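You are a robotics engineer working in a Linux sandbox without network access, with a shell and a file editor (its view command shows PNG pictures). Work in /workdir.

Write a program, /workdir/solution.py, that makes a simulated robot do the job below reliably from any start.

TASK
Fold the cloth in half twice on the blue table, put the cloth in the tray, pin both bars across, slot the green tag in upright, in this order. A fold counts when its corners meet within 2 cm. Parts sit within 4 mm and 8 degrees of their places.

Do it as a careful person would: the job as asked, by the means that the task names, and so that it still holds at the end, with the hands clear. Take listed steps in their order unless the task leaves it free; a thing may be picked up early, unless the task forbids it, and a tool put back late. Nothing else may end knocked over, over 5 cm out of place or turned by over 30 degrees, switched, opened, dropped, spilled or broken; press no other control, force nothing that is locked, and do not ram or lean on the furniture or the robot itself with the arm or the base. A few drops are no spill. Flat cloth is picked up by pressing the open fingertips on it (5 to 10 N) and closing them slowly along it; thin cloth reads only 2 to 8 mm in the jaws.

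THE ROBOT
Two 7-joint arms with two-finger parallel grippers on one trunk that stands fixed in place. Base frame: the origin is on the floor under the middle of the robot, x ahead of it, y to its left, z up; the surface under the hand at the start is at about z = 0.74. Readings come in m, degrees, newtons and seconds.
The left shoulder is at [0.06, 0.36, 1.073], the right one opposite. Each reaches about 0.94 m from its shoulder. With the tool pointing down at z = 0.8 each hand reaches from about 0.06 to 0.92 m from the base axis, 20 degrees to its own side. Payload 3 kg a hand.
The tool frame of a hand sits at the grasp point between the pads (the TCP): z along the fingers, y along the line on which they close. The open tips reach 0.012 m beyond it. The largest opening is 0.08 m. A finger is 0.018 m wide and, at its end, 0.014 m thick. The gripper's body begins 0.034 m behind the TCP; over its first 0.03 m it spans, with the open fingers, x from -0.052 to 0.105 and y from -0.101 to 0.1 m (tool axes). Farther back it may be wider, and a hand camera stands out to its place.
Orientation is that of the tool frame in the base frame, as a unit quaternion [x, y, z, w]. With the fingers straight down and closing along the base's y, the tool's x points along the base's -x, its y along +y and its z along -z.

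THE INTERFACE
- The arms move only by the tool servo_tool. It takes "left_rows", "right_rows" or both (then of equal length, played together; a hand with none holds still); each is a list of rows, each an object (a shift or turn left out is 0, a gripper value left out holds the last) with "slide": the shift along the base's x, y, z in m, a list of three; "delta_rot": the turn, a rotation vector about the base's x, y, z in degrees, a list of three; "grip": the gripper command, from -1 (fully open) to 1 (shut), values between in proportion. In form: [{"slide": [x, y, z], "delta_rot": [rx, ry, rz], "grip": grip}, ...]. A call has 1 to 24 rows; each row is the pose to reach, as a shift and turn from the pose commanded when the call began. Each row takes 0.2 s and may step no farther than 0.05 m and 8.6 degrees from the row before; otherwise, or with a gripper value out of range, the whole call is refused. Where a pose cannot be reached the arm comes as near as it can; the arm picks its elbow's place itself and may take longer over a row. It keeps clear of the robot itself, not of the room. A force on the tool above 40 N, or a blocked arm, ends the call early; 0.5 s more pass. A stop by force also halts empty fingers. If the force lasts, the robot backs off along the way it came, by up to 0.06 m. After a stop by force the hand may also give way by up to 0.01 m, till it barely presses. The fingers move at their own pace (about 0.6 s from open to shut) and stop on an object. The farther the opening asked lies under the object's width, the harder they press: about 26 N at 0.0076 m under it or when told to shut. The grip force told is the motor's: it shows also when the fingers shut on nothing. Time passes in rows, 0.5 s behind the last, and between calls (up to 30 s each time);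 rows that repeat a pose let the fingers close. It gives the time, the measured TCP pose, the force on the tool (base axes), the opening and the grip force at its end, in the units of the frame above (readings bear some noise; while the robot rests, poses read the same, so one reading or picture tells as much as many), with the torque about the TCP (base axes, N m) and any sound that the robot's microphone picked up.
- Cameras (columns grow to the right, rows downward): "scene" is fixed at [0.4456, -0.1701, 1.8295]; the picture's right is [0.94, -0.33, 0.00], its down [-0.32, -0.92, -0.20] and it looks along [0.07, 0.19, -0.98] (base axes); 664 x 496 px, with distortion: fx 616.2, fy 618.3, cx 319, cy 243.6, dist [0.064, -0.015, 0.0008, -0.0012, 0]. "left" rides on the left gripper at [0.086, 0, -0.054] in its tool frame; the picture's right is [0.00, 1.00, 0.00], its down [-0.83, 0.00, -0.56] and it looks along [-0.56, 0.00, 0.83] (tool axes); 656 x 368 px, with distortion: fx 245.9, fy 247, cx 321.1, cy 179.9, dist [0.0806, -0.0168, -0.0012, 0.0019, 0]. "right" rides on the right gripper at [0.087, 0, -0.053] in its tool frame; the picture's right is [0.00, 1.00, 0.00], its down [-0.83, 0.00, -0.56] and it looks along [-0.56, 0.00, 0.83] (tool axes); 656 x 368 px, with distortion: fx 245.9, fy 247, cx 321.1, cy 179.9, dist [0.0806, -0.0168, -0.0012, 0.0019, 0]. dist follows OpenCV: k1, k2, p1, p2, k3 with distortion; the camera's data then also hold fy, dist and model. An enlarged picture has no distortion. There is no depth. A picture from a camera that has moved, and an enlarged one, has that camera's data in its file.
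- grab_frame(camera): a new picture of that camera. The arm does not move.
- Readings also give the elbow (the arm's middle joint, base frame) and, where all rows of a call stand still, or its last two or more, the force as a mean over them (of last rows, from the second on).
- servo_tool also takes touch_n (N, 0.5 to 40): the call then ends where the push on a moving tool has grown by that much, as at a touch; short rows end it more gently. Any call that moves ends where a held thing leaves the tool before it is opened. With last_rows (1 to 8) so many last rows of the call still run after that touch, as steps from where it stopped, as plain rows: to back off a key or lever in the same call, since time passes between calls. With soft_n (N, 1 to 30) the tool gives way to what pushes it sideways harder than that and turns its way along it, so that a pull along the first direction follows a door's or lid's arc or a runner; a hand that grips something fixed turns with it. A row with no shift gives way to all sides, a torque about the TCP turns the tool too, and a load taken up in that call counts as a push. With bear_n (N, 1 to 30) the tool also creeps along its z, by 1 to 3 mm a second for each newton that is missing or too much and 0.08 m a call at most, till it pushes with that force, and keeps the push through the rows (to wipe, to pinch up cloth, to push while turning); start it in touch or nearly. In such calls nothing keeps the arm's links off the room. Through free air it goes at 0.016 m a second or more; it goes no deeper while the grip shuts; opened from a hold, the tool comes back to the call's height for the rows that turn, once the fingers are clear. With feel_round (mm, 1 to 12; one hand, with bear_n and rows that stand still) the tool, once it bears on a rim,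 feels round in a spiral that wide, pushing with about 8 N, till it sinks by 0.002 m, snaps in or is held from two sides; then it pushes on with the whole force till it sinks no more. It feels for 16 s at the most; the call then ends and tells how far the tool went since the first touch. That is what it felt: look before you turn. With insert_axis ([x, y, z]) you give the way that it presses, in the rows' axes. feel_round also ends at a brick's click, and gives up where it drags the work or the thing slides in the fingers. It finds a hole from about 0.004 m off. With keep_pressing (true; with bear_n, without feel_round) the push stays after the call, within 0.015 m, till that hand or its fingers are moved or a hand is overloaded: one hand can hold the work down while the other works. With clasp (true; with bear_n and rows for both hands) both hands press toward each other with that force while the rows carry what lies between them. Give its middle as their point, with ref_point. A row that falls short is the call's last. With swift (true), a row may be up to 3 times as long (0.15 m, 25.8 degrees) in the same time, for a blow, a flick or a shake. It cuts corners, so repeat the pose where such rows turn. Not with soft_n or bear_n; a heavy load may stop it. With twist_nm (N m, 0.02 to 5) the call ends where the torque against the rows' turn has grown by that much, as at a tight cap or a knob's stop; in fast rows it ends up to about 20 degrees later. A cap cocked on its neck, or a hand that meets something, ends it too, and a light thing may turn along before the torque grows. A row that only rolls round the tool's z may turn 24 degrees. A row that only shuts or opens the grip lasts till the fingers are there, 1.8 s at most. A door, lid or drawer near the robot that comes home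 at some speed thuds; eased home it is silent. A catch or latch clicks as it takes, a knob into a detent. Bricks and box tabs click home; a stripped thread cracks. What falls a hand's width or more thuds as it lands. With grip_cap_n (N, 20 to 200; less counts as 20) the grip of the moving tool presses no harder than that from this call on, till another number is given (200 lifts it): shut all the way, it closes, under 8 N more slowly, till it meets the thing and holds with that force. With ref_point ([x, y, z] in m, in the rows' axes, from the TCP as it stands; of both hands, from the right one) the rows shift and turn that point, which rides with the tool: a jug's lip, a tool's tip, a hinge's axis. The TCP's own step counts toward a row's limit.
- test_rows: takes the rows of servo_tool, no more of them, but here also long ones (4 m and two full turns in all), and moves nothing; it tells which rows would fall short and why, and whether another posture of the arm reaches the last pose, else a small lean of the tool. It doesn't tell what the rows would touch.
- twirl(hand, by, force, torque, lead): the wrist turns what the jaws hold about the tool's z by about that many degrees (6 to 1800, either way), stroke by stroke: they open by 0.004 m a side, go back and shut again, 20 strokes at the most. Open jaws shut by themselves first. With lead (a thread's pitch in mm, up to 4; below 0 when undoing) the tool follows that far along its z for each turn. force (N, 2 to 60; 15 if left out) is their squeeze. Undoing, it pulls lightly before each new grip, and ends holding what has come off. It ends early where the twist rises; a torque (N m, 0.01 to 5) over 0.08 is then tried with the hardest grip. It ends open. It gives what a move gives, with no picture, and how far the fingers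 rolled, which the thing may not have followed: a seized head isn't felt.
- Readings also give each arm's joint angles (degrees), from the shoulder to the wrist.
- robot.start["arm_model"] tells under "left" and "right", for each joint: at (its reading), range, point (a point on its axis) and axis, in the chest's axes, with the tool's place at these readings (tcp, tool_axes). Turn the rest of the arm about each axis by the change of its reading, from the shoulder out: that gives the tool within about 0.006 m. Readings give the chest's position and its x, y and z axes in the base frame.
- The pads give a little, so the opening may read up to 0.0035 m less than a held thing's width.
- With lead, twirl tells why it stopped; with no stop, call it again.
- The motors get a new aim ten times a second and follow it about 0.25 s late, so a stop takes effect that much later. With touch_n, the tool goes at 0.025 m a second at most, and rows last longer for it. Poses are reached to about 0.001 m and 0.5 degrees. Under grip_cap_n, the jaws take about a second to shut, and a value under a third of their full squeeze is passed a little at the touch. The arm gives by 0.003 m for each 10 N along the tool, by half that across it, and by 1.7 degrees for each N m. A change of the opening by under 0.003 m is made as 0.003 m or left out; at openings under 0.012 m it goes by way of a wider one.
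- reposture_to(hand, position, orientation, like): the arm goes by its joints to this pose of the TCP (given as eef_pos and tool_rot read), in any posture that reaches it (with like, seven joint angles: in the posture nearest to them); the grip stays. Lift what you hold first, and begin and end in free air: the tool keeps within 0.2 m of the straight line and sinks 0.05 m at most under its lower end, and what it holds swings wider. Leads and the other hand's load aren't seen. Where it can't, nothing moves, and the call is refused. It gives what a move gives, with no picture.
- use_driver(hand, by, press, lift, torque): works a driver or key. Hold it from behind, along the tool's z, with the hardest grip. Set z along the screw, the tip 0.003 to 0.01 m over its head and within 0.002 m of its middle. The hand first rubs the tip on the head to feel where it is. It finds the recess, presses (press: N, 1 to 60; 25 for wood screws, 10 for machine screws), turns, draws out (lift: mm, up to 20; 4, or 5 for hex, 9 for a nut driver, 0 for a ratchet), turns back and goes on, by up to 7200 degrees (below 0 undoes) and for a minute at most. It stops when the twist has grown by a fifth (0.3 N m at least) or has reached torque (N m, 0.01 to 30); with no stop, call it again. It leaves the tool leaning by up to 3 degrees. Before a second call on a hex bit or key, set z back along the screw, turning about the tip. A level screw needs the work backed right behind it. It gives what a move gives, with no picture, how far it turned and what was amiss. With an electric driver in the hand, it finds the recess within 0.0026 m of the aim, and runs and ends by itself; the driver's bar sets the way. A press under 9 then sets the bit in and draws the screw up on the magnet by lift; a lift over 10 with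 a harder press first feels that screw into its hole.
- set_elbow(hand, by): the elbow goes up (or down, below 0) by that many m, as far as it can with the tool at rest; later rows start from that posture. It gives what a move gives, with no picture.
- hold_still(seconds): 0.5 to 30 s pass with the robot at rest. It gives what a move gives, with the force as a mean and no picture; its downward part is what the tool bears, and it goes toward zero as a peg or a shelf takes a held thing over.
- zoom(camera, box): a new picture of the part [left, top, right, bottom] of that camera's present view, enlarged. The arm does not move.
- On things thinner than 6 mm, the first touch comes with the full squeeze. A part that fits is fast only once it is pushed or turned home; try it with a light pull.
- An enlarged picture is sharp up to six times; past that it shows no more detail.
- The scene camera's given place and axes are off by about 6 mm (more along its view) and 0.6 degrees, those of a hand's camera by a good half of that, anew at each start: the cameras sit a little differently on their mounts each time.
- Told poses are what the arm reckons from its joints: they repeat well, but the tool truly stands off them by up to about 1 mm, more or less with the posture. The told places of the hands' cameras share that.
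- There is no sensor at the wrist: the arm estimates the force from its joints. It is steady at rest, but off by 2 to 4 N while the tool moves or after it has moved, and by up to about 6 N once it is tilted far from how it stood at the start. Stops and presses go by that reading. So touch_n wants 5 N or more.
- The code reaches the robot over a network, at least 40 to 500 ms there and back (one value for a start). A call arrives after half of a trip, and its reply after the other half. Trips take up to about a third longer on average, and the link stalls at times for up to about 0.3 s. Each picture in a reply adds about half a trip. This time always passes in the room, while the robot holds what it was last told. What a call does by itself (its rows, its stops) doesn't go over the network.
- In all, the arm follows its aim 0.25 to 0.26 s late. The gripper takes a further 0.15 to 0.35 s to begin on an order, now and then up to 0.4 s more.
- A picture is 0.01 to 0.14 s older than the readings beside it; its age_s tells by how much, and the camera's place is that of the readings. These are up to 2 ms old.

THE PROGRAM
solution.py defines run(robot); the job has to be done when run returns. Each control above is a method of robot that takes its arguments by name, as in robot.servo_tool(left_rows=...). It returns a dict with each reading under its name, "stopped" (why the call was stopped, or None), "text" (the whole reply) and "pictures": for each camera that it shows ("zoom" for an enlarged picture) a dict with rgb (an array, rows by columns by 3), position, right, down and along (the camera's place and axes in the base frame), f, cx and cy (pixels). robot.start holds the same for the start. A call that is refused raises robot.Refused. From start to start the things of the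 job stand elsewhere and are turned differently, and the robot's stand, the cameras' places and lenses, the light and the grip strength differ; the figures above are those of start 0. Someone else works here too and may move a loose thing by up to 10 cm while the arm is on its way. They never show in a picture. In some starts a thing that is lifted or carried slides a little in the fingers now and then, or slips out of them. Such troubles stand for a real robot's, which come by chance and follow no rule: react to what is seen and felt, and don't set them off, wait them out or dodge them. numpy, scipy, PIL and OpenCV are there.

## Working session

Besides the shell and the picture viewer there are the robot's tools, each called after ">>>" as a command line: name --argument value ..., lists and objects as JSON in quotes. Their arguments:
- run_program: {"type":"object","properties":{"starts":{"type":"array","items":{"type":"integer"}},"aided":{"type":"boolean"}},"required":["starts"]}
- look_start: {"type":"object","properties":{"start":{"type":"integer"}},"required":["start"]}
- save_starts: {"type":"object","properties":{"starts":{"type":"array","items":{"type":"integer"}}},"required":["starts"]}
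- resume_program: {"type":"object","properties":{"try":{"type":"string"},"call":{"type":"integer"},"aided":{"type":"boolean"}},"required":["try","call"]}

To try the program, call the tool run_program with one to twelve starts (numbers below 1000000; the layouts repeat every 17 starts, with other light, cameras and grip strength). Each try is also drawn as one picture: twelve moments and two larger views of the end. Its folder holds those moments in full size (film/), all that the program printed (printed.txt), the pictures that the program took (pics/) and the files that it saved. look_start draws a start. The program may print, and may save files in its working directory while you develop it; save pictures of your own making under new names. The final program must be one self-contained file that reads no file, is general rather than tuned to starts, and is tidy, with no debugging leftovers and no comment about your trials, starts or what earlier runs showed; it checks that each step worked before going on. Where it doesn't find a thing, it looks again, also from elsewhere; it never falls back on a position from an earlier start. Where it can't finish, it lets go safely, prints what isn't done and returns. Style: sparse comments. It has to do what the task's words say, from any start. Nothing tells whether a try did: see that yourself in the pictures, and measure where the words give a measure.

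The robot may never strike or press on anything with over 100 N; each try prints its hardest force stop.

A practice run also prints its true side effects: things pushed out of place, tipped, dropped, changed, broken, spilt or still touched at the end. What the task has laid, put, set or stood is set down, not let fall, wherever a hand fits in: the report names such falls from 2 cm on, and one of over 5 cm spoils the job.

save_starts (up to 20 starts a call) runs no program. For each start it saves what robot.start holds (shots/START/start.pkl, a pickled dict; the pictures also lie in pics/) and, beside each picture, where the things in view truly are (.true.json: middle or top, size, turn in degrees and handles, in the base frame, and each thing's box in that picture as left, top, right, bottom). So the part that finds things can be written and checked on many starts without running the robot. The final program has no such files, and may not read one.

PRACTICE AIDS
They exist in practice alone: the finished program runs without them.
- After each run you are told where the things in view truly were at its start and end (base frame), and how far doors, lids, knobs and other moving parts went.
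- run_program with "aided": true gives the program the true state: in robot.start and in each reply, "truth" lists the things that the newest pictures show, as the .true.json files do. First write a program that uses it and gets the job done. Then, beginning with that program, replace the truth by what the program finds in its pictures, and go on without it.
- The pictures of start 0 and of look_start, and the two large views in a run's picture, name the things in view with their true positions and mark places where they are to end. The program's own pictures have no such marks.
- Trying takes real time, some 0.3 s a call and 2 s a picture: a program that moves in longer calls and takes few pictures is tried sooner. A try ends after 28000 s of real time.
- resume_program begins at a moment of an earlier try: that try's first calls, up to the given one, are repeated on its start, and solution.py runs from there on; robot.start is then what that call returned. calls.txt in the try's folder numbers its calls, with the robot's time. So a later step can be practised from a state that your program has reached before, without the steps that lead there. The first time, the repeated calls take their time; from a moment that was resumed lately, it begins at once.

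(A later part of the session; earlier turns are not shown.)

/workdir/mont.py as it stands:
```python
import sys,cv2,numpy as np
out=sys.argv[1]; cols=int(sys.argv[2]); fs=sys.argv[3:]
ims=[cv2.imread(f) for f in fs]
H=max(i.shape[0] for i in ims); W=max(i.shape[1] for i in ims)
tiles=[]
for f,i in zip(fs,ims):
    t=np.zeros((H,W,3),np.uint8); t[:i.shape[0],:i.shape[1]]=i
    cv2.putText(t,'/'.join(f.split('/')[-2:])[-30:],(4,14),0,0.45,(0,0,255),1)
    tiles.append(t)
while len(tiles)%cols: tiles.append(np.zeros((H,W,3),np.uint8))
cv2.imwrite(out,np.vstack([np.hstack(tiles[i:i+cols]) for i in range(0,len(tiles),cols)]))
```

View /workdir/view/a.png

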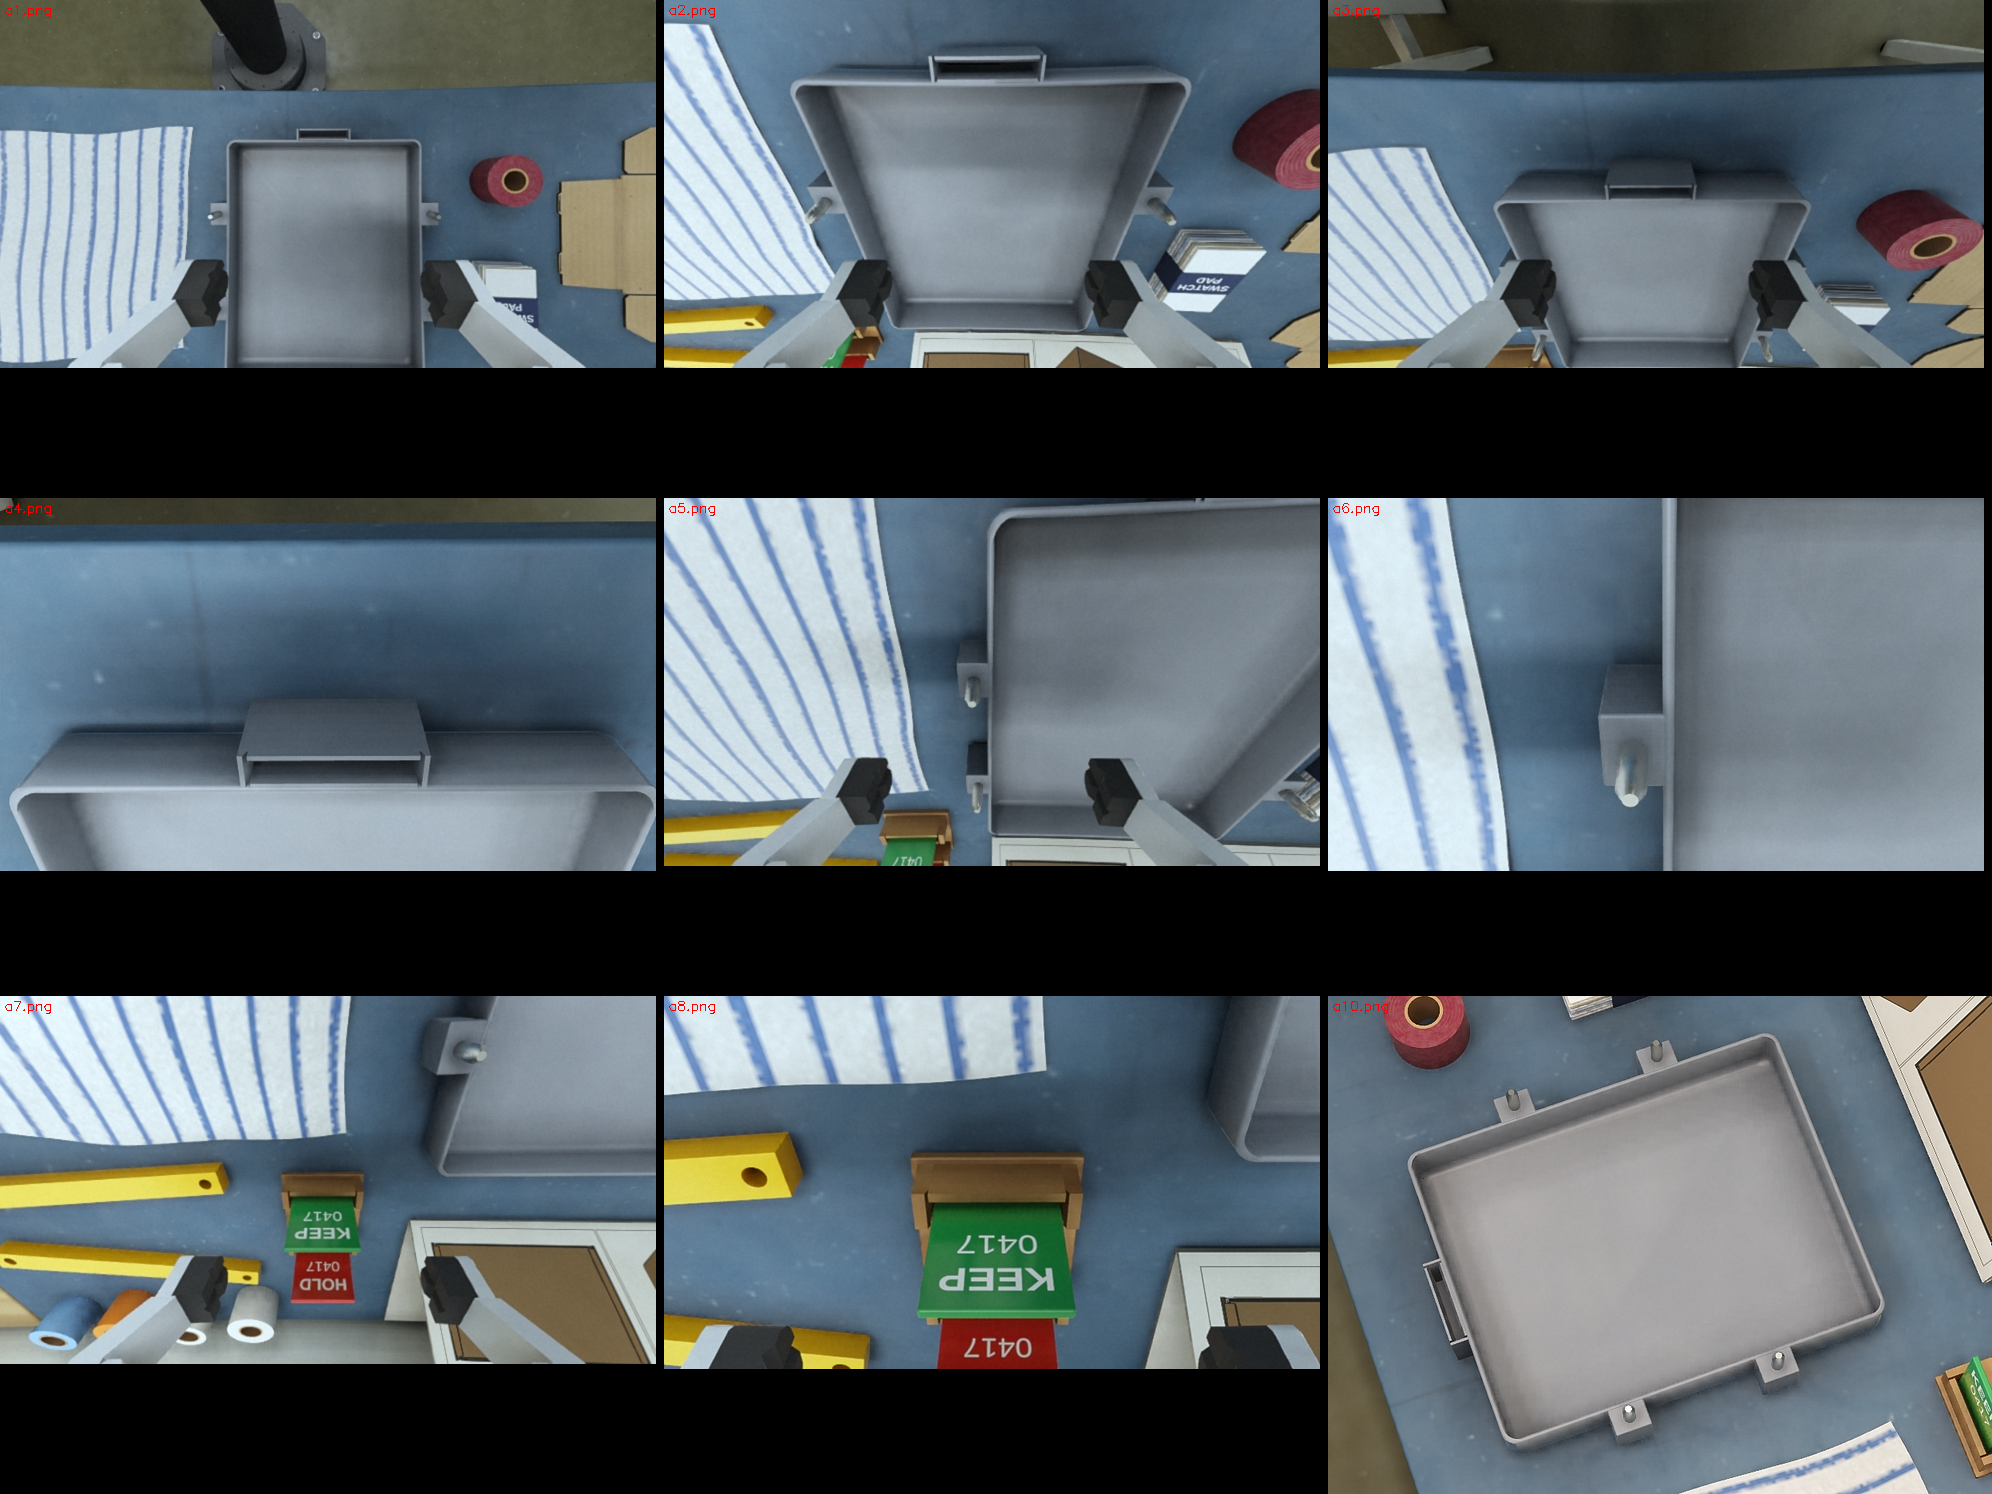

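View /workdir/runs/002_start0/film.png

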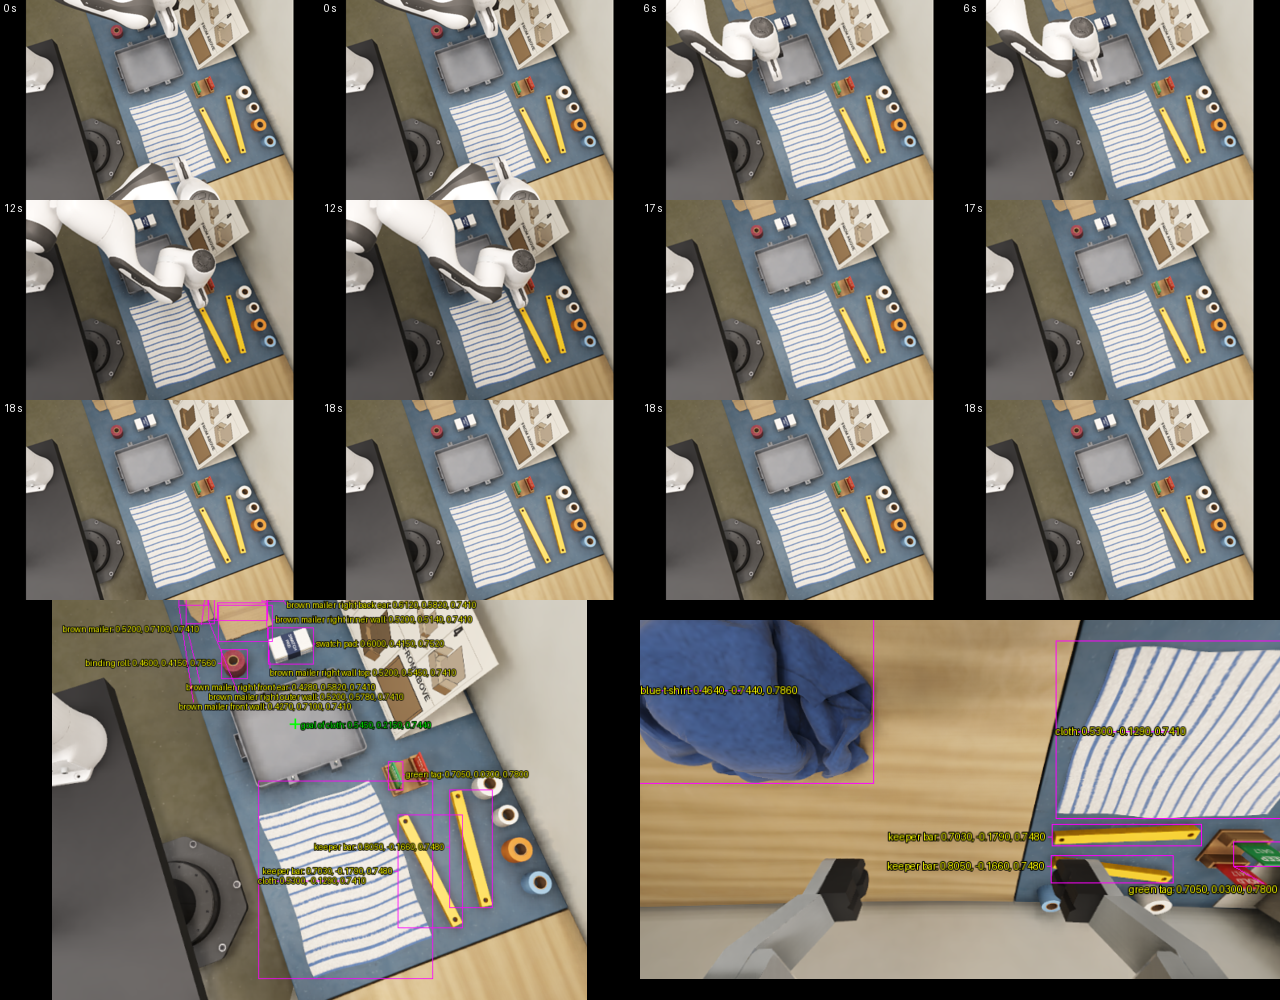

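```bash
cd /workdir; cat > geo.py <<'EOF'
import numpy as np, cv2, pickle, json
def load(p):
    if p.endswith('.pkl'): return pickle.load(open(p,'rb'))
    d=json.load(open(p[:-4]+'.json')); d={k:(np.array(v) if isinstance(v,list) else v) for k,v in d.items()}
    d['rgb']=cv2.imread(p)[:,:,::-1].copy(); return d
def axes(c): return np.array([c['right'],c['down'],c['along']],float)
def project(c,P):
    q=(np.asarray(P,float)-c['position'])@axes(c).T
    x,y=q[...,0]/q[...,2],q[...,1]/q[...,2]
    if c.get('dist') is not None:
        k1,k2,p1,p2,k3=c['dist']; r=x*x+y*y; g=1+r*(k1+r*(k2+r*k3))
        x,y=x*g+2*p1*x*y+p2*(r+2*x*x), y*g+p1*(r+2*y*y)+2*p2*x*y
    return np.stack([c['cx']+c['f']*x,c['cy']+c.get('fy',c['f'])*y],-1)
def ray(c,uv):
    uv=np.asarray(uv,float)
    K=np.array([[c['f'],0,c['cx']],[0,c.get('fy',c['f']),c['cy']],[0,0,1]])
    d=np.array(c.get('dist',[0]*5),float)
    n=cv2.undistortPointsIter(uv.reshape(-1,1,2),K,d,None,None,(3,50,1e-9)).reshape(uv.shape)
    return np.concatenate([n,np.ones(n.shape[:-1]+(1,))],-1)@axes(c)
def unproject(c,uv,z):
    d=ray(c,uv); return c['position']+d*((z-c['position'][2])/d[...,2])[...,None]
def top(c,x0,x1,y0,y1,z,res,grid=0.01):
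    xs=np.arange(x1,x0,-res); ys=np.arange(y1,y0,-res)
    X,Y=np.meshgrid(xs,ys,indexing='ij')
    uv=project(c,np.stack([X,Y,np.full_like(X,z)],-1)).astype(np.float32)
    im=cv2.remap(np.ascontiguousarray(c['rgb'][:,:,::-1]),uv[...,0],uv[...,1],cv2.INTER_CUBIC)
    if grid:
        for x in np.arange(np.ceil(x0/grid)*grid,x1,grid):
            r=int(round((x1-x)/res)); cv2.line(im,(0,r),(12,r),(0,0,255),1); cv2.putText(im,f'{x:.2f}',(12,r+4),0,0.35,(0,0,255))
            for y in np.arange(np.ceil(y0/grid)*grid,y1,grid):
                cv2.circle(im,(int(round((y1-y)/res)),r),1,(0,0,255),-1)
        for y in np.arange(np.ceil(y0/grid)*grid,y1,grid):
            r=int(round((y1-y)/res)); cv2.putText(im,f'{y:.2f}',(r-12,12),0,0.35,(0,0,255))
    return im
def tri(obs):
    A=np.zeros((3,3));b=np.zeros(3)
    for c,uv in obs:
        d=ray(c,uv);d/=np.linalg.norm(d);M=np.eye(3)-np.outer(d,d);A+=M;b+=M@c['position']
    return np.linalg.solve(A,b)
EOF
python3 -c "
from geo import *
d='runs/002_start0/'
a={i:load(d+f'a{i}.pkl') for i in range(1,11)}
cv2.imwrite('view/t1.png',top(a[4],0.39,0.44,0.17,0.26,0.77,0.00015))
cv2.imwrite('view/t2.png',top(a[2],0.39,0.44,0.17,0.26,0.77,0.00015))
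cv2.imwrite('view/t3.png',top(a[6],0.46,0.53,0.07,0.14,0.77,0.00015))
cv2.imwrite('view/t4.png',top(a[6],0.46,0.53,0.07,0.14,0.795,0.00015))
cv2.imwrite('view/t5.png',top(a[8],0.67,0.74,-0.10,-0.03,0.756,0.00015))
cv2.imwrite('view/t6.png',top(a[1],0.39,0.69,0.07,0.36,0.77,0.0005,0.02))
"; cd view; python3 ../mont.py a.png 3 t1.png t2.png t3.png t4.png t5.png t6.png
```

```text
(no output)
```

View /workdir/view/a.png

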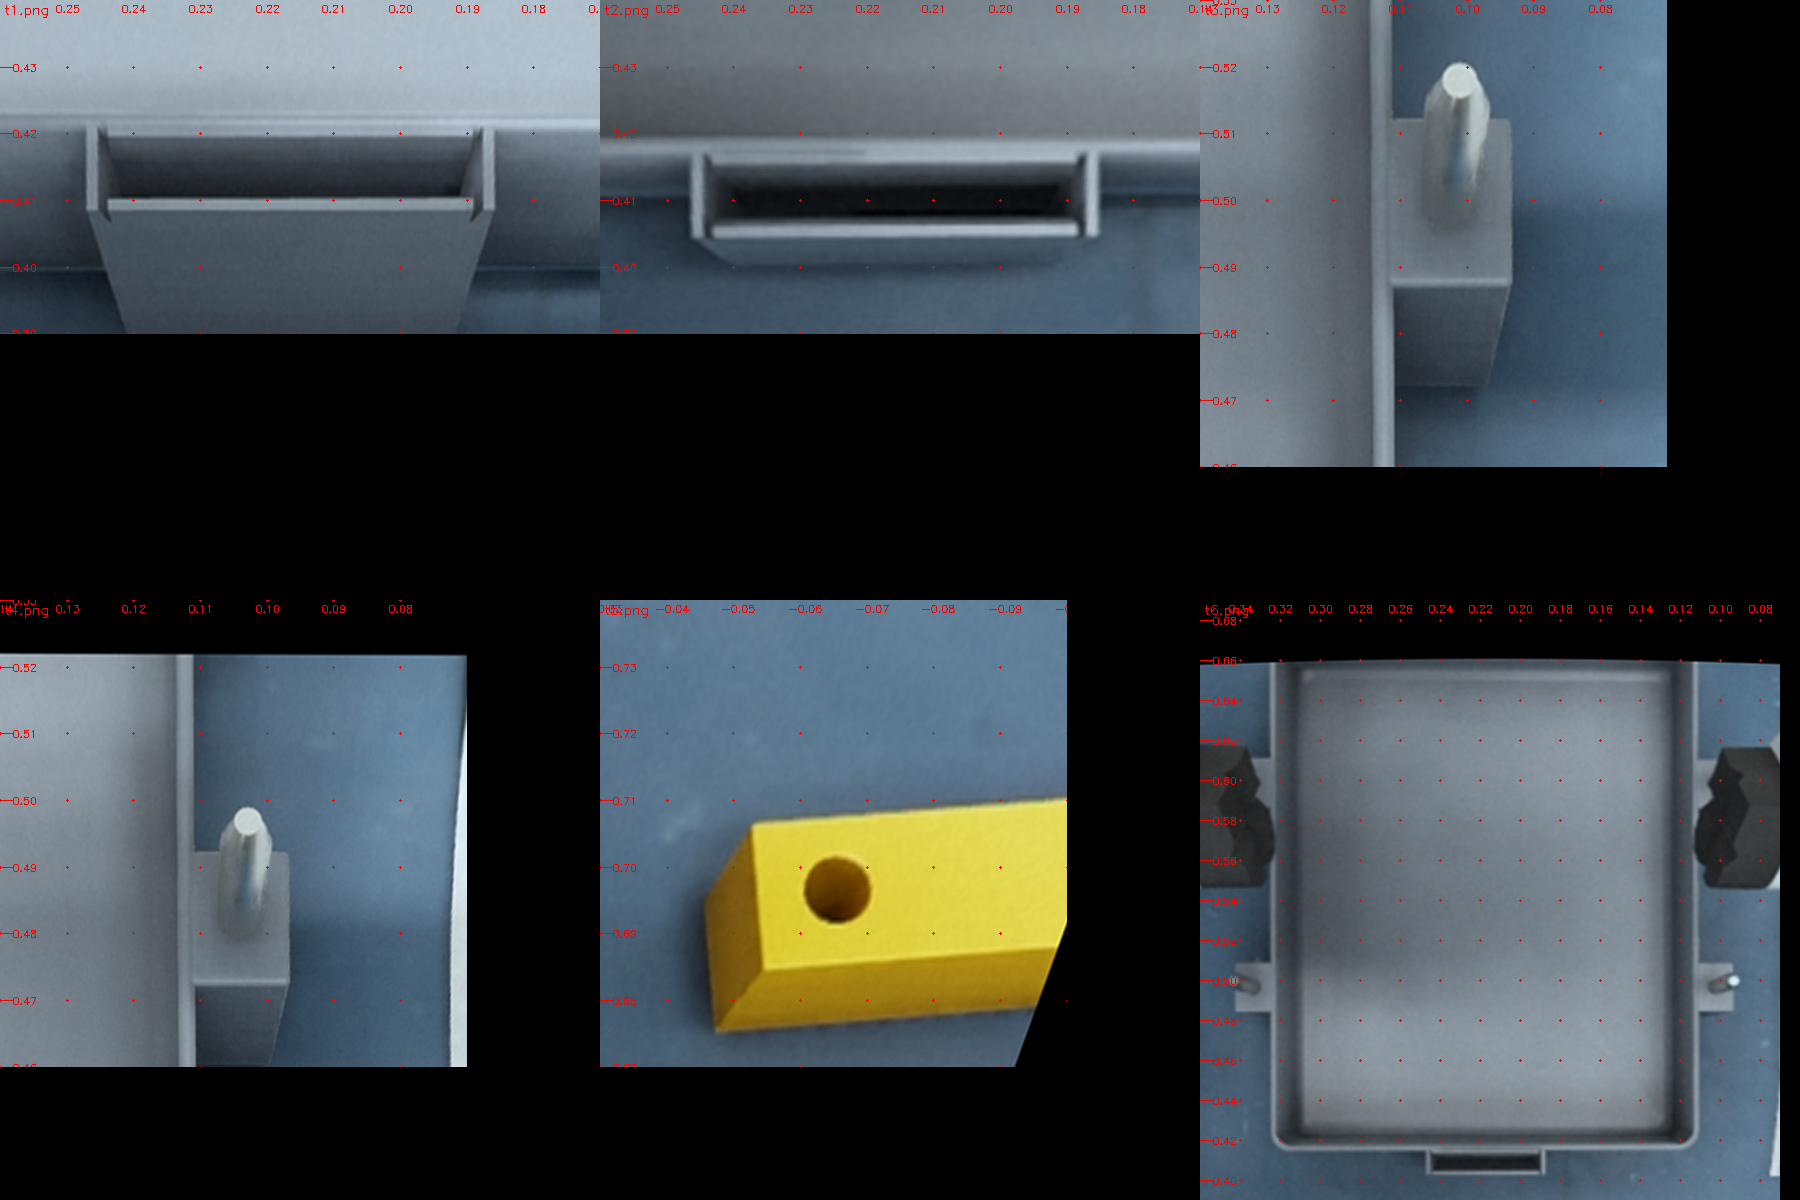

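```bash
cd /workdir; mkdir -p dev; cat > dev/lib.py <<'EOF'
import numpy as np, cv2, pickle, time
from scipy.spatial.transform import Rotation as R, Slerp
np.set_printoptions(precision=4,suppress=True,linewidth=160)
DOWN = R.from_quat([0,1,0,0])
def rx(a): return R.from_euler('x',a,degrees=True)
def ry(a): return R.from_euler('y',a,degrees=True)
def rz(a): return R.from_euler('z',a,degrees=True)
def ori(yaw=0, pitch=0, roll=0):
    return rz(yaw)*ry(pitch)*rx(roll)*DOWN
def G(w): return float(np.clip(1-2*w/0.08,-1,1))
def V(*a): return np.array(a,float)
class Bot:
    def __init__(s, robot):
        s.r=robot; s.last=robot.start; s.n=0
        s.cmd={h:(s.pos(h),s.rot(h)) for h in('left','right')}
    def pos(s,h): return np.array(s.last[h+'_eef_pos'])
    def rot(s,h): return R.from_quat(s.last[h+'_tool_rot'])
    def force(s,h): return np.array(s.last[h+'_wrist_force'])
    def width(s,h): return s.last[h+'_grip_width']
    def sync(s,h): s.cmd[h]=(s.pos(h),s.rot(h))
    def state(s,h): return f"{h[0]} p={s.pos(h)} c={s.cmd[h][0]} F={s.force(h)} w={s.width(h)} gf={s.last[h+'_grip_force']}"
    def play(s,paths,**kw):
        n=len(next(iter(paths.values())))
        for a in range(0,n,24):
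            args={}
            for h,path in paths.items():
                p0,q0=s.cmd[h]; rows=[]
                for p,q,g in path[a:a+24]:
                    row=dict(slide=[float(v) for v in p-p0],delta_rot=[float(v) for v in (q*q0.inv()).as_rotvec(degrees=True)])
                    if g is not None: row['grip']=g
                    rows.append(row)
                args[h+'_rows']=rows
            s.last=s.r.servo_tool(**args,**kw)
            for h,path in paths.items():
                s.cmd[h]=path[a:a+24][-1][:2]
                if s.last['stopped'] or 'bear_n' in kw: s.sync(h)
            print(f"t={s.last['time_s']}",' | '.join(s.state(h) for h in paths),s.last['stopped'] or '')
            extra=[l for l in s.last['text'].split('\n') if not l.startswith(('time_s','left_','right_','chest','left joints','right joints'))]
            if extra: print('   >>',extra)
            if s.last['stopped']: break
        return s.last
    def move(s,step=0.045,turn=8,grip=None,n=1,hold=0,left=None,right=None,**kw):
        tg={h:t for h,t in(('left',left),('right',right)) if t is not None}
        for h,(p,q) in tg.items():
            p0,q0=s.cmd[h]
            if q is None: q=q0
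            n=max(n,int(np.ceil(np.linalg.norm(p-p0)/step)),int(np.ceil(np.degrees((q*q0.inv()).magnitude())/turn)))
        paths={}
        for h,(p,q) in tg.items():
            p0,q0=s.cmd[h]
            if q is None: q=q0
            w=(q*q0.inv()).as_rotvec()
            paths[h]=[(p0+(np.array(p)-p0)*t,R.from_rotvec(w*t)*q0,grip) for t in list(np.arange(1,n+1)/n)+[1]*hold]
        return s.play(paths,**kw)
    def go(s,h,p,q=None,**kw): return s.move(**{h:(np.array(p,float),q)},**kw)
    def grips(s,hs,gs,**kw):
        return s.play({h:[(*s.cmd[h],g) for g in gs] for h in hs},**kw)
    def snap(s,cam,name=None,box=None):
        r=s.r.zoom(camera=cam,box=[int(b) for b in box]) if box is not None else s.r.grab_frame(camera=cam)
        pic=r['pictures']['zoom' if box is not None else cam]
        s.truth=r.get('truth'); s.n+=1
        if name:
            cv2.imwrite(f'{s.n:02d}_{name}.png',pic['rgb'][:,:,::-1]); pickle.dump(dict(pic,truth=s.truth),open(f'{s.n:02d}_{name}.pkl','wb'))
            c=s.thing('cloth')
            if c: print(name,'cloth',c['own_corners'],'top',c['top_z'],'open',c['lies_open'],'ctr',c['centre'])
        return pic
    def thing(s,name):
        for t in getattr(s,'truth',None) or s.last.get('truth') or []:
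            if t['name']==name: return t
    def scene(s,name,c,half=0.25):
        cam=s.r.start['pictures']['scene'] if 'scene' in s.r.start.get('pictures',{}) else s.__dict__.setdefault('sc',None) or s.snap('scene')
        s.sc=cam
        q=(np.array(c)-cam['position'])@np.array([cam['right'],cam['down'],cam['along']]).T
        u,v=cam['cx']+cam['f']*q[0]/q[2],cam['cy']+cam['f']*q[1]/q[2]; r=cam['f']*half/q[2]
        return s.snap('scene',name,[max(0,u-r*1.2),max(0,v-r*.9),min(664,u+r*1.2),min(496,v+r*.9)])
    def pinch(s,h,w0,force=7,rows=10):
        s.go(h,s.cmd[h][0]-V(0,0,0.03),step=0.004,touch_n=5)
        s.grips([h],[G(w0)]*3+[G(w0*(1-(i+1)/rows)) for i in range(rows)]+[1]*3,bear_n=force)
EOF
cat > mk.sh <<'EOF'
#!/bin/bash
cd /workdir; cat dev/lib.py "$@" > solution.py
EOF
chmod +x mk.sh
cat > dev/e1.py <<'EOF'
def run(robot):
    b=Bot(robot); t0=time.time()
    b.move(left=(V(0.47,-0.03,0.80),ori(-90,-15)), right=(V(0.415,-0.275,0.78),ori(0)),grip=G(0.04))
    b.grips(['left'],[-1]*3)
    b.snap('left','a'); b.snap('right','a')
    b.pinch('right',0.04)
    b.snap('left','b'); b.snap('right','b')
    b.go('right',b.cmd['right'][0]+V(0.01,0,0.06),step=0.02)
    b.snap('left','c'); b.snap('right','c')
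    b.go('right',b.cmd['right'][0]+V(-0.01,0,-0.055),step=0.02)
    b.grips(['right'],[G(0.04)]*4)
    b.go('right',b.cmd['right'][0]+V(0,0,0.05),step=0.02)
    b.snap('left','d'); b.snap('right','d')
    print('real',time.time()-t0)
EOF
./mk.sh dev/e1.py
```

```text
(no output)
```

>>> run_program --starts '[0]' --aided true

```text
start 0: the program ran to its end; ended at 19 s after 16 calls; force stops 1, the hardest at 40 N; side effects: none; picture: runs/003_start0/film.png
truly, at the start (base frame, m): cloth middle [0.53, -0.129, 0.741], its own corners [[0.395, 0.058, 0.741], [0.396, -0.302, 0.742], [0.656, -0.311, 0.741], [0.655, 0.049, 0.741]], 100% lying open; blue table top [0.649, 0.315, 0.74], turned -90.0 degrees; tray top [0.545, 0.215, 0.744], turned -90.0 degrees; keeper bar middle [0.703, -0.179, 0.748], turned -86.0 degrees; keeper bar middle [0.805, -0.166, 0.748], turned -99.0 degrees; green tag middle [0.705, 0.03, 0.78], turned -90.0 degrees; tray middle [0.539, 0.215, 0.767], turned -90.0 degrees; leaflet middle [0.843, 0.325, 0.873], turned -90.0 degrees; swatch pad middle [0.6, 0.415, 0.752], turned -180.0 degrees; binding roll middle [0.46, 0.415, 0.756], turned 90.0 degrees; red tag middle [0.765, 0.03, 0.78], turned -90.0 degrees; brown mailer right inner wall middle [0.52, 0.514, 0.741], turned to 0.0 degrees (shut 90.0, open 0.0); brown mailer right wall top middle [0.52, 0.545, 0.741], turned to 0.0 degrees (shut 90.0, open 0.0); brown mailer right back ear middle [0.612, 0.582, 0.741], turned to 0.0 degrees (shut 90.0, open 0.0); brown mailer right outer wall middle [0.52, 0.578, 0.741], turned to 0.0 degrees (shut 90.0, open 0.0)
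truly, at the end (base frame, m): cloth middle [0.529, -0.13, 0.741], its own corners [[0.394, 0.056, 0.741], [0.396, -0.302, 0.742], [0.655, -0.312, 0.741], [0.654, 0.049, 0.741]], 100% lying open; blue table top [0.649, 0.315, 0.74], turned -90.0 degrees; tray top [0.545, 0.215, 0.744], turned -90.0 degrees; keeper bar middle [0.703, -0.179, 0.748], turned -86.0 degrees; keeper bar middle [0.805, -0.166, 0.748], turned -99.0 degrees; green tag middle [0.705, 0.03, 0.78], turned -90.0 degrees; tray middle [0.539, 0.215, 0.767], turned -90.0 degrees; red tag middle [0.765, 0.03, 0.78], turned -90.0 degrees; label roll middle [0.89, -0.055, 0.76], turned 90.0 degrees; label roll middle [0.898, -0.13, 0.76], turned 90.0 degrees; binding roll middle [0.46, 0.415, 0.756], turned 90.0 degrees
truly, parts that move: brown mailer right inner wall turns from 90 (shut) to 0 (open) degrees: 0 at the start, 0 to 0 on the way, 0 at the end; brown mailer right wall top turns from 90 (shut) to 0 (open) degrees: 0 at the start, 0 to 0 on the way, 0 at the end; brown mailer right back ear turns from 90 (shut) to 0 (open) degrees: 0 at the start, 0 to 0 on the way, 0 at the end; brown mailer right outer wall turns from 90 (shut) to 0 (open) degrees: 0 at the start, 0 to 0 on the way, 0 at the end
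0.742], [0.656, -0.311, 0.741], [0.655, 0.049, 0.741]] top 0.743 open 1.0 ctr [0.53, -0.129, 0.741]
t=8.3 r p=[ 0.4151 -0.2754  0.7531] c=[ 0.4151 -0.2754  0.7531] F=[-0.5 -0.8 -0.5] w=0.0401 gf=0.1 stopped in row 8 (right hand): the force on the tool changed by as much as was asked; the commanded pose now lies on the row's line, as far along as the tool got
   >> ["stopped in row 8 (right hand): the force on the tool changed by as much as was asked; the commanded pose now lies on the row's line, as far along as the tool got"]
t=10.2 r p=[ 0.4155 -0.2748  0.7533] c=[ 0.4155 -0.2748  0.7533] F=[ 0.3 -0.7  0.2] w=0.035 gf=0.1 stopped in row 4 (right hand): the force on the tool passed its limit at 40 N (the readings are from after the stop); the commanded pose is now the measured one
   >> ['stops so far: 1, the hardest at 40 N', 'stopped in row 4 (right hand): the force on the tool passed its limit at 40 N (the readings are from after the stop); the commanded pose is now the measured one']
b cloth [[0.394, 0.056, 0.741], [0.396, -0.302, 0.741], [0.655, -0.312, 0.741], [0.654, 0.049, 0.741]] top 0.742 open 1.0 ctr [0.529, -0.13, 0.741]
b cloth [[0.394, 0.056, 0.741], [0.396, -0.302, 0.741], [0.655, -0.312, 0.741], [0.654, 0.049, 0.741]] top 0.742 open 1.0 ctr [0.529, -0.13, 0.741]
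t=12.5 r p=[ 0.4256 -0.2744  0.8128] c=[ 0.4255 -0.2748  0.8133] F=[-1.5  0.1 -0.1] w=0.035 gf=0.0 
   >> ['stops so far: 1, the hardest at 40 N']
c cloth [[0.394, 0.056, 0.741], [0.396, -0.302, 0.742], [0.655, -0.312, 0.741], [0.654, 0.049, 0.741]] top 0.742 open 1.0 ctr [0.529, -0.13, 0.741]
c cloth [[0.394, 0.056, 0.741], [0.396, -0.302, 0.742], [0.655, -0.312, 0.741], [0.654, 0.049, 0.741]] top 0.742 open 1.0 ctr [0.529, -0.13, 0.741]
t=14.5 r p=[ 0.4154 -0.2746  0.7581] c=[ 0.4155 -0.2748  0.7583] F=[0.  0.6 0.7] w=0.035 gf=0.1 
   >> ['stops so far: 1, the hardest at 40 N']
t=16.4 r p=[ 0.4152 -0.2746  0.758 ] c=[ 0.4155 -0.2748  0.7583] F=[0.  0.4 0.4] w=0.0401 gf=0.1 
   >> ['stops so far: 1, the hardest at 40 N']
t=17.8 r p=[ 0.4154 -0.2747  0.8071] c=[ 0.4155 -0.2748  0.8083] F=[-1.9 -1.6 -0.1] w=0.0401 gf=0.1 
   >> ['stops so far: 1, the hardest at 40 N']
d cloth [[0.394, 0.056, 0.741], [0.396, -0.302, 0.742], [0.655, -0.312, 0.741], [0.654, 0.049, 0.741]] top 0.742 open 1.0 ctr [0.529, -0.13, 0.741]
d cloth [[0.394, 0.056, 0.741], [0.396, -0.302, 0.742], [0.655, -0.312, 0.741], [0.654, 0.049, 0.741]] top 0.742 open 1.0 ctr [0.529, -0.13, 0.741]
real 20.581926345825195
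```

```bash
cd /workdir; cat > last.sh <<'EOF'
#!/bin/bash
# usage: last.sh cols [glob]
d=$(ls -d /workdir/runs/* | tail -1); echo $d; cd $d
cut -c1-330 printed.txt
python3 /workdir/mont.py /workdir/view/a.png ${1:-3} ${2:-[0-9]*.png}
EOF
chmod +x last.sh; ./last.sh 2
```

```text
/workdir/runs/003_start0
t=3.1 l p=[ 0.47   -0.0312  0.8   ] c=[ 0.47 -0.03  0.8 ] F=[ 1.4  0.  -0.4] w=0.0401 gf=0.1 | r p=[ 0.4149 -0.2753  0.7795] c=[ 0.415 -0.275  0.78 ] F=[-1.8 -1.5  0.4] w=0.0401 gf=0.0 
t=5.0 l p=[ 0.4702 -0.0308  0.8001] c=[ 0.47 -0.03  0.8 ] F=[ 1.3  0.2 -0.1] w=0.08 gf=0.1 
a cloth [[0.395, 0.058, 0.741], [0.396, -0.302, 0.742], [0.656, -0.311, 0.741], [0.655, 0.049, 0.741]] top 0.743 open 1.0 ctr [0.53, -0.129, 0.741]
a cloth [[0.395, 0.058, 0.741], [0.396, -0.302, 0.742], [0.656, -0.311, 0.741], [0.655, 0.049, 0.741]] top 0.743 open 1.0 ctr [0.53, -0.129, 0.741]
t=8.3 r p=[ 0.4151 -0.2754  0.7531] c=[ 0.4151 -0.2754  0.7531] F=[-0.5 -0.8 -0.5] w=0.0401 gf=0.1 stopped in row 8 (right hand): the force on the tool changed by as much as was asked; the commanded pose now lies on the row's line, as far along as the tool got
   >> ["stopped in row 8 (right hand): the force on the tool changed by as much as was asked; the commanded pose now lies on the row's line, as far along as the tool got"]
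t=10.2 r p=[ 0.4155 -0.2748  0.7533] c=[ 0.4155 -0.2748  0.7533] F=[ 0.3 -0.7  0.2] w=0.035 gf=0.1 stopped in row 4 (right hand): the force on the tool passed its limit at 40 N (the readings are from after the stop); the commanded pose is now the measured one
   >> ['stops so far: 1, the hardest at 40 N', 'stopped in row 4 (right hand): the force on the tool passed its limit at 40 N (the readings are from after the stop); the commanded pose is now the measured one']
b cloth [[0.394, 0.056, 0.741], [0.396, -0.302, 0.741], [0.655, -0.312, 0.741], [0.654, 0.049, 0.741]] top 0.742 open 1.0 ctr [0.529, -0.13, 0.741]
b cloth [[0.394, 0.056, 0.741], [0.396, -0.302, 0.741], [0.655, -0.312, 0.741], [0.654, 0.049, 0.741]] top 0.742 open 1.0 ctr [0.529, -0.13, 0.741]
t=12.5 r p=[ 0.4256 -0.2744  0.8128] c=[ 0.4255 -0.2748  0.8133] F=[-1.5  0.1 -0.1] w=0.035 gf=0.0 
   >> ['stops so far: 1, the hardest at 40 N']
c cloth [[0.394, 0.056, 0.741], [0.396, -0.302, 0.742], [0.655, -0.312, 0.741], [0.654, 0.049, 0.741]] top 0.742 open 1.0 ctr [0.529, -0.13, 0.741]
c cloth [[0.394, 0.056, 0.741], [0.396, -0.302, 0.742], [0.655, -0.312, 0.741], [0.654, 0.049, 0.741]] top 0.742 open 1.0 ctr [0.529, -0.13, 0.741]
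t=14.5 r p=[ 0.4154 -0.2746  0.7581] c=[ 0.4155 -0.2748  0.7583] F=[0.  0.6 0.7] w=0.035 gf=0.1 
   >> ['stops so far: 1, the hardest at 40 N']
t=16.4 r p=[ 0.4152 -0.2746  0.758 ] c=[ 0.4155 -0.2748  0.7583] F=[0.  0.4 0.4] w=0.0401 gf=0.1 
   >> ['stops so far: 1, the hardest at 40 N']
t=17.8 r p=[ 0.4154 -0.2747  0.8071] c=[ 0.4155 -0.2748  0.8083] F=[-1.9 -1.6 -0.1] w=0.0401 gf=0.1 
   >> ['stops so far: 1, the hardest at 40 N']
d cloth [[0.394, 0.056, 0.741], [0.396, -0.302, 0.742], [0.655, -0.312, 0.741], [0.654, 0.049, 0.741]] top 0.742 open 1.0 ctr [0.529, -0.13, 0.741]
d cloth [[0.394, 0.056, 0.741], [0.396, -0.302, 0.742], [0.655, -0.312, 0.741], [0.654, 0.049, 0.741]] top 0.742 open 1.0 ctr [0.529, -0.13, 0.741]
real 20.581926345825195
```

View /workdir/view/a.png

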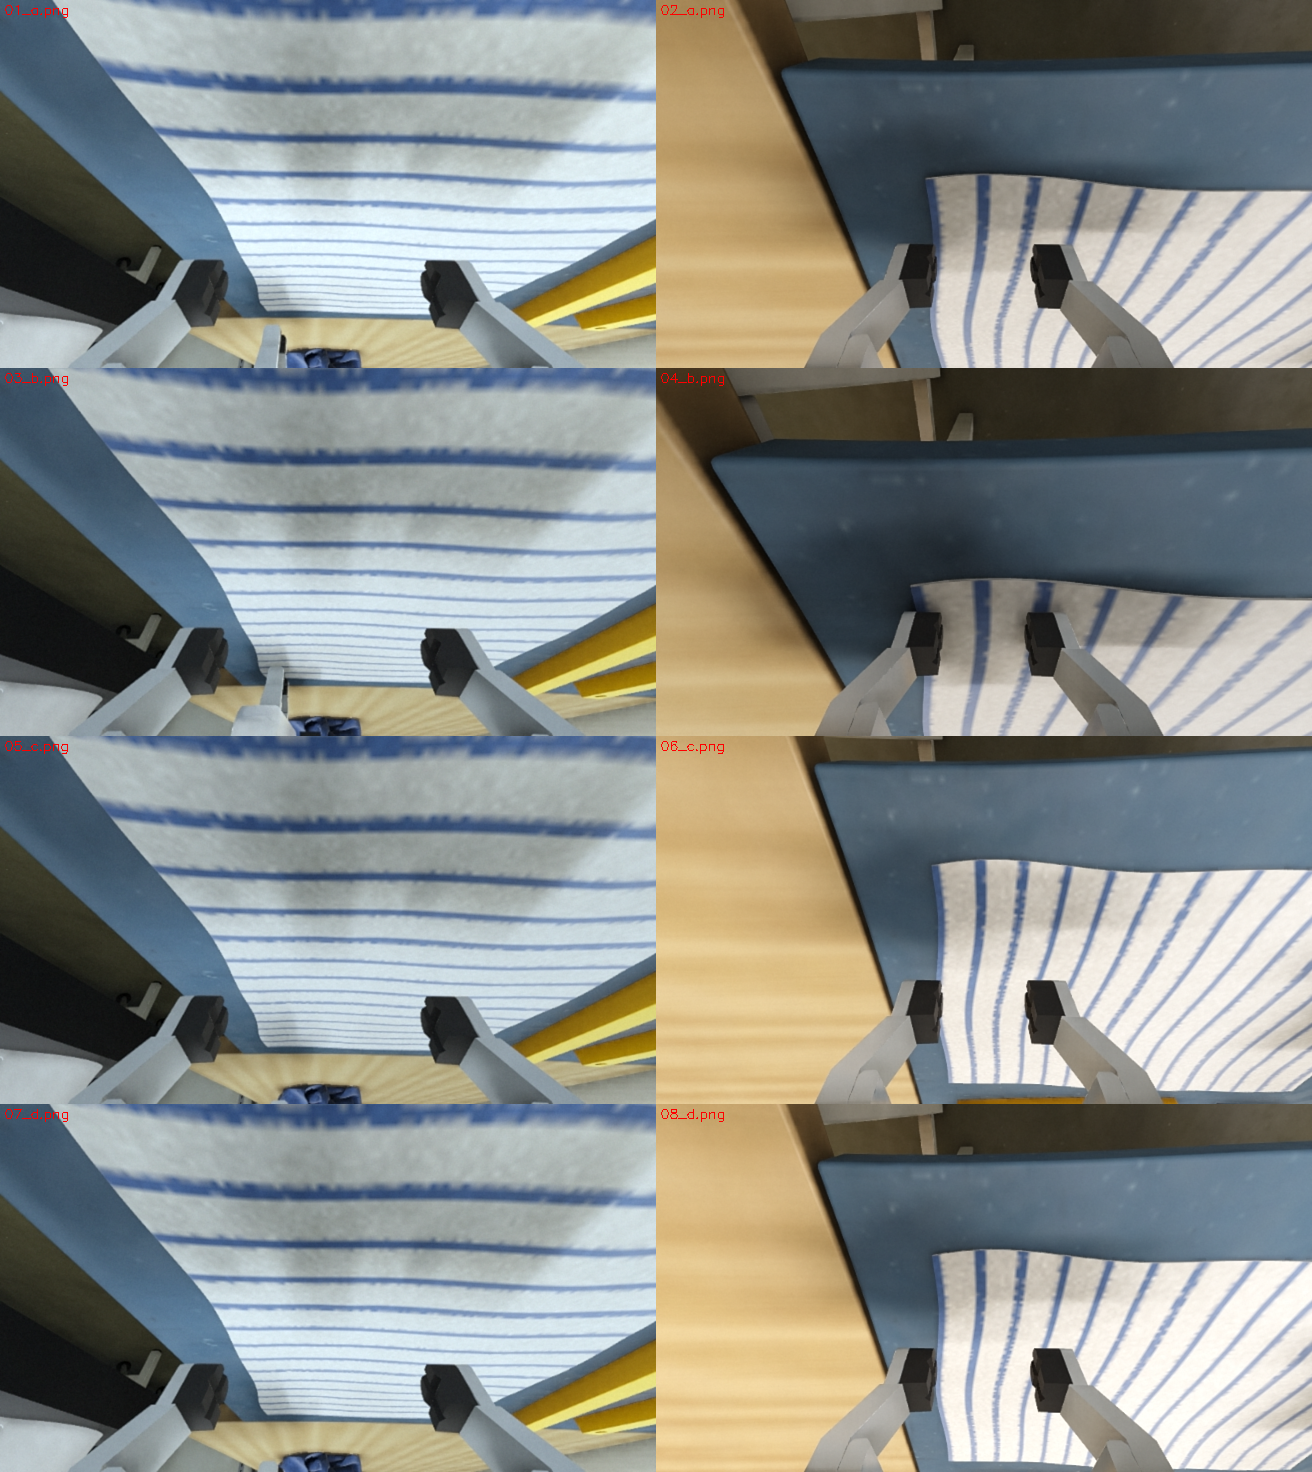

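```bash
cd /workdir; sed -i "s/'left joints','right joints'))/'left joints','right joints','stopped'))/; s/s.last\['stopped'\] or '')/(s.last['stopped'] or '')[:90])/" dev/lib.py
cat > dev/e1.py <<'EOF'
def run(robot):
    b=Bot(robot); t0=time.time(); h='right'
    b.move(left=(V(0.47,-0.06,0.83),ori(-90,-28)), right=(V(0.43,-0.24,0.78),ori(0)),grip=G(0.04))
    b.grips(['left'],[-1]*3)
    b.go(h,b.cmd[h][0]-V(0,0,0.03),step=0.004,touch_n=5)
    for i in range(3):
        b.grips([h],[G(0.04)]*3,bear_n=7)
    robot.hold_still(seconds=0.5)
    b.go(h,b.cmd[h][0]+V(0,0,0.005))
    b.go(h,b.cmd[h][0]-V(0,0,0.03),step=0.002,touch_n=5)
    for i in range(4):
        b.go(h,b.cmd[h][0]-V(0,0,0.0007),hold=2)
    for w in (0.035,0.03,0.02,0.01,0):
        b.grips([h],[G(w)]*3)
        b.snap('right','b')
    b.go('right',b.cmd['right'][0]+V(0.01,0,0.06),step=0.02)
    b.snap('left','c'); b.snap('right','c')
    b.go('right',b.cmd['right'][0]+V(-0.01,0,-0.055),step=0.02)
    b.grips(['right'],[G(0.04)]*4)
    b.go('right',b.cmd['right'][0]+V(0,0,0.05),step=0.02)
    b.snap('left','d'); b.snap('right','d')
    print('real',time.time()-t0)
EOF
./mk.sh dev/e1.py
```

```text
(no output)
```

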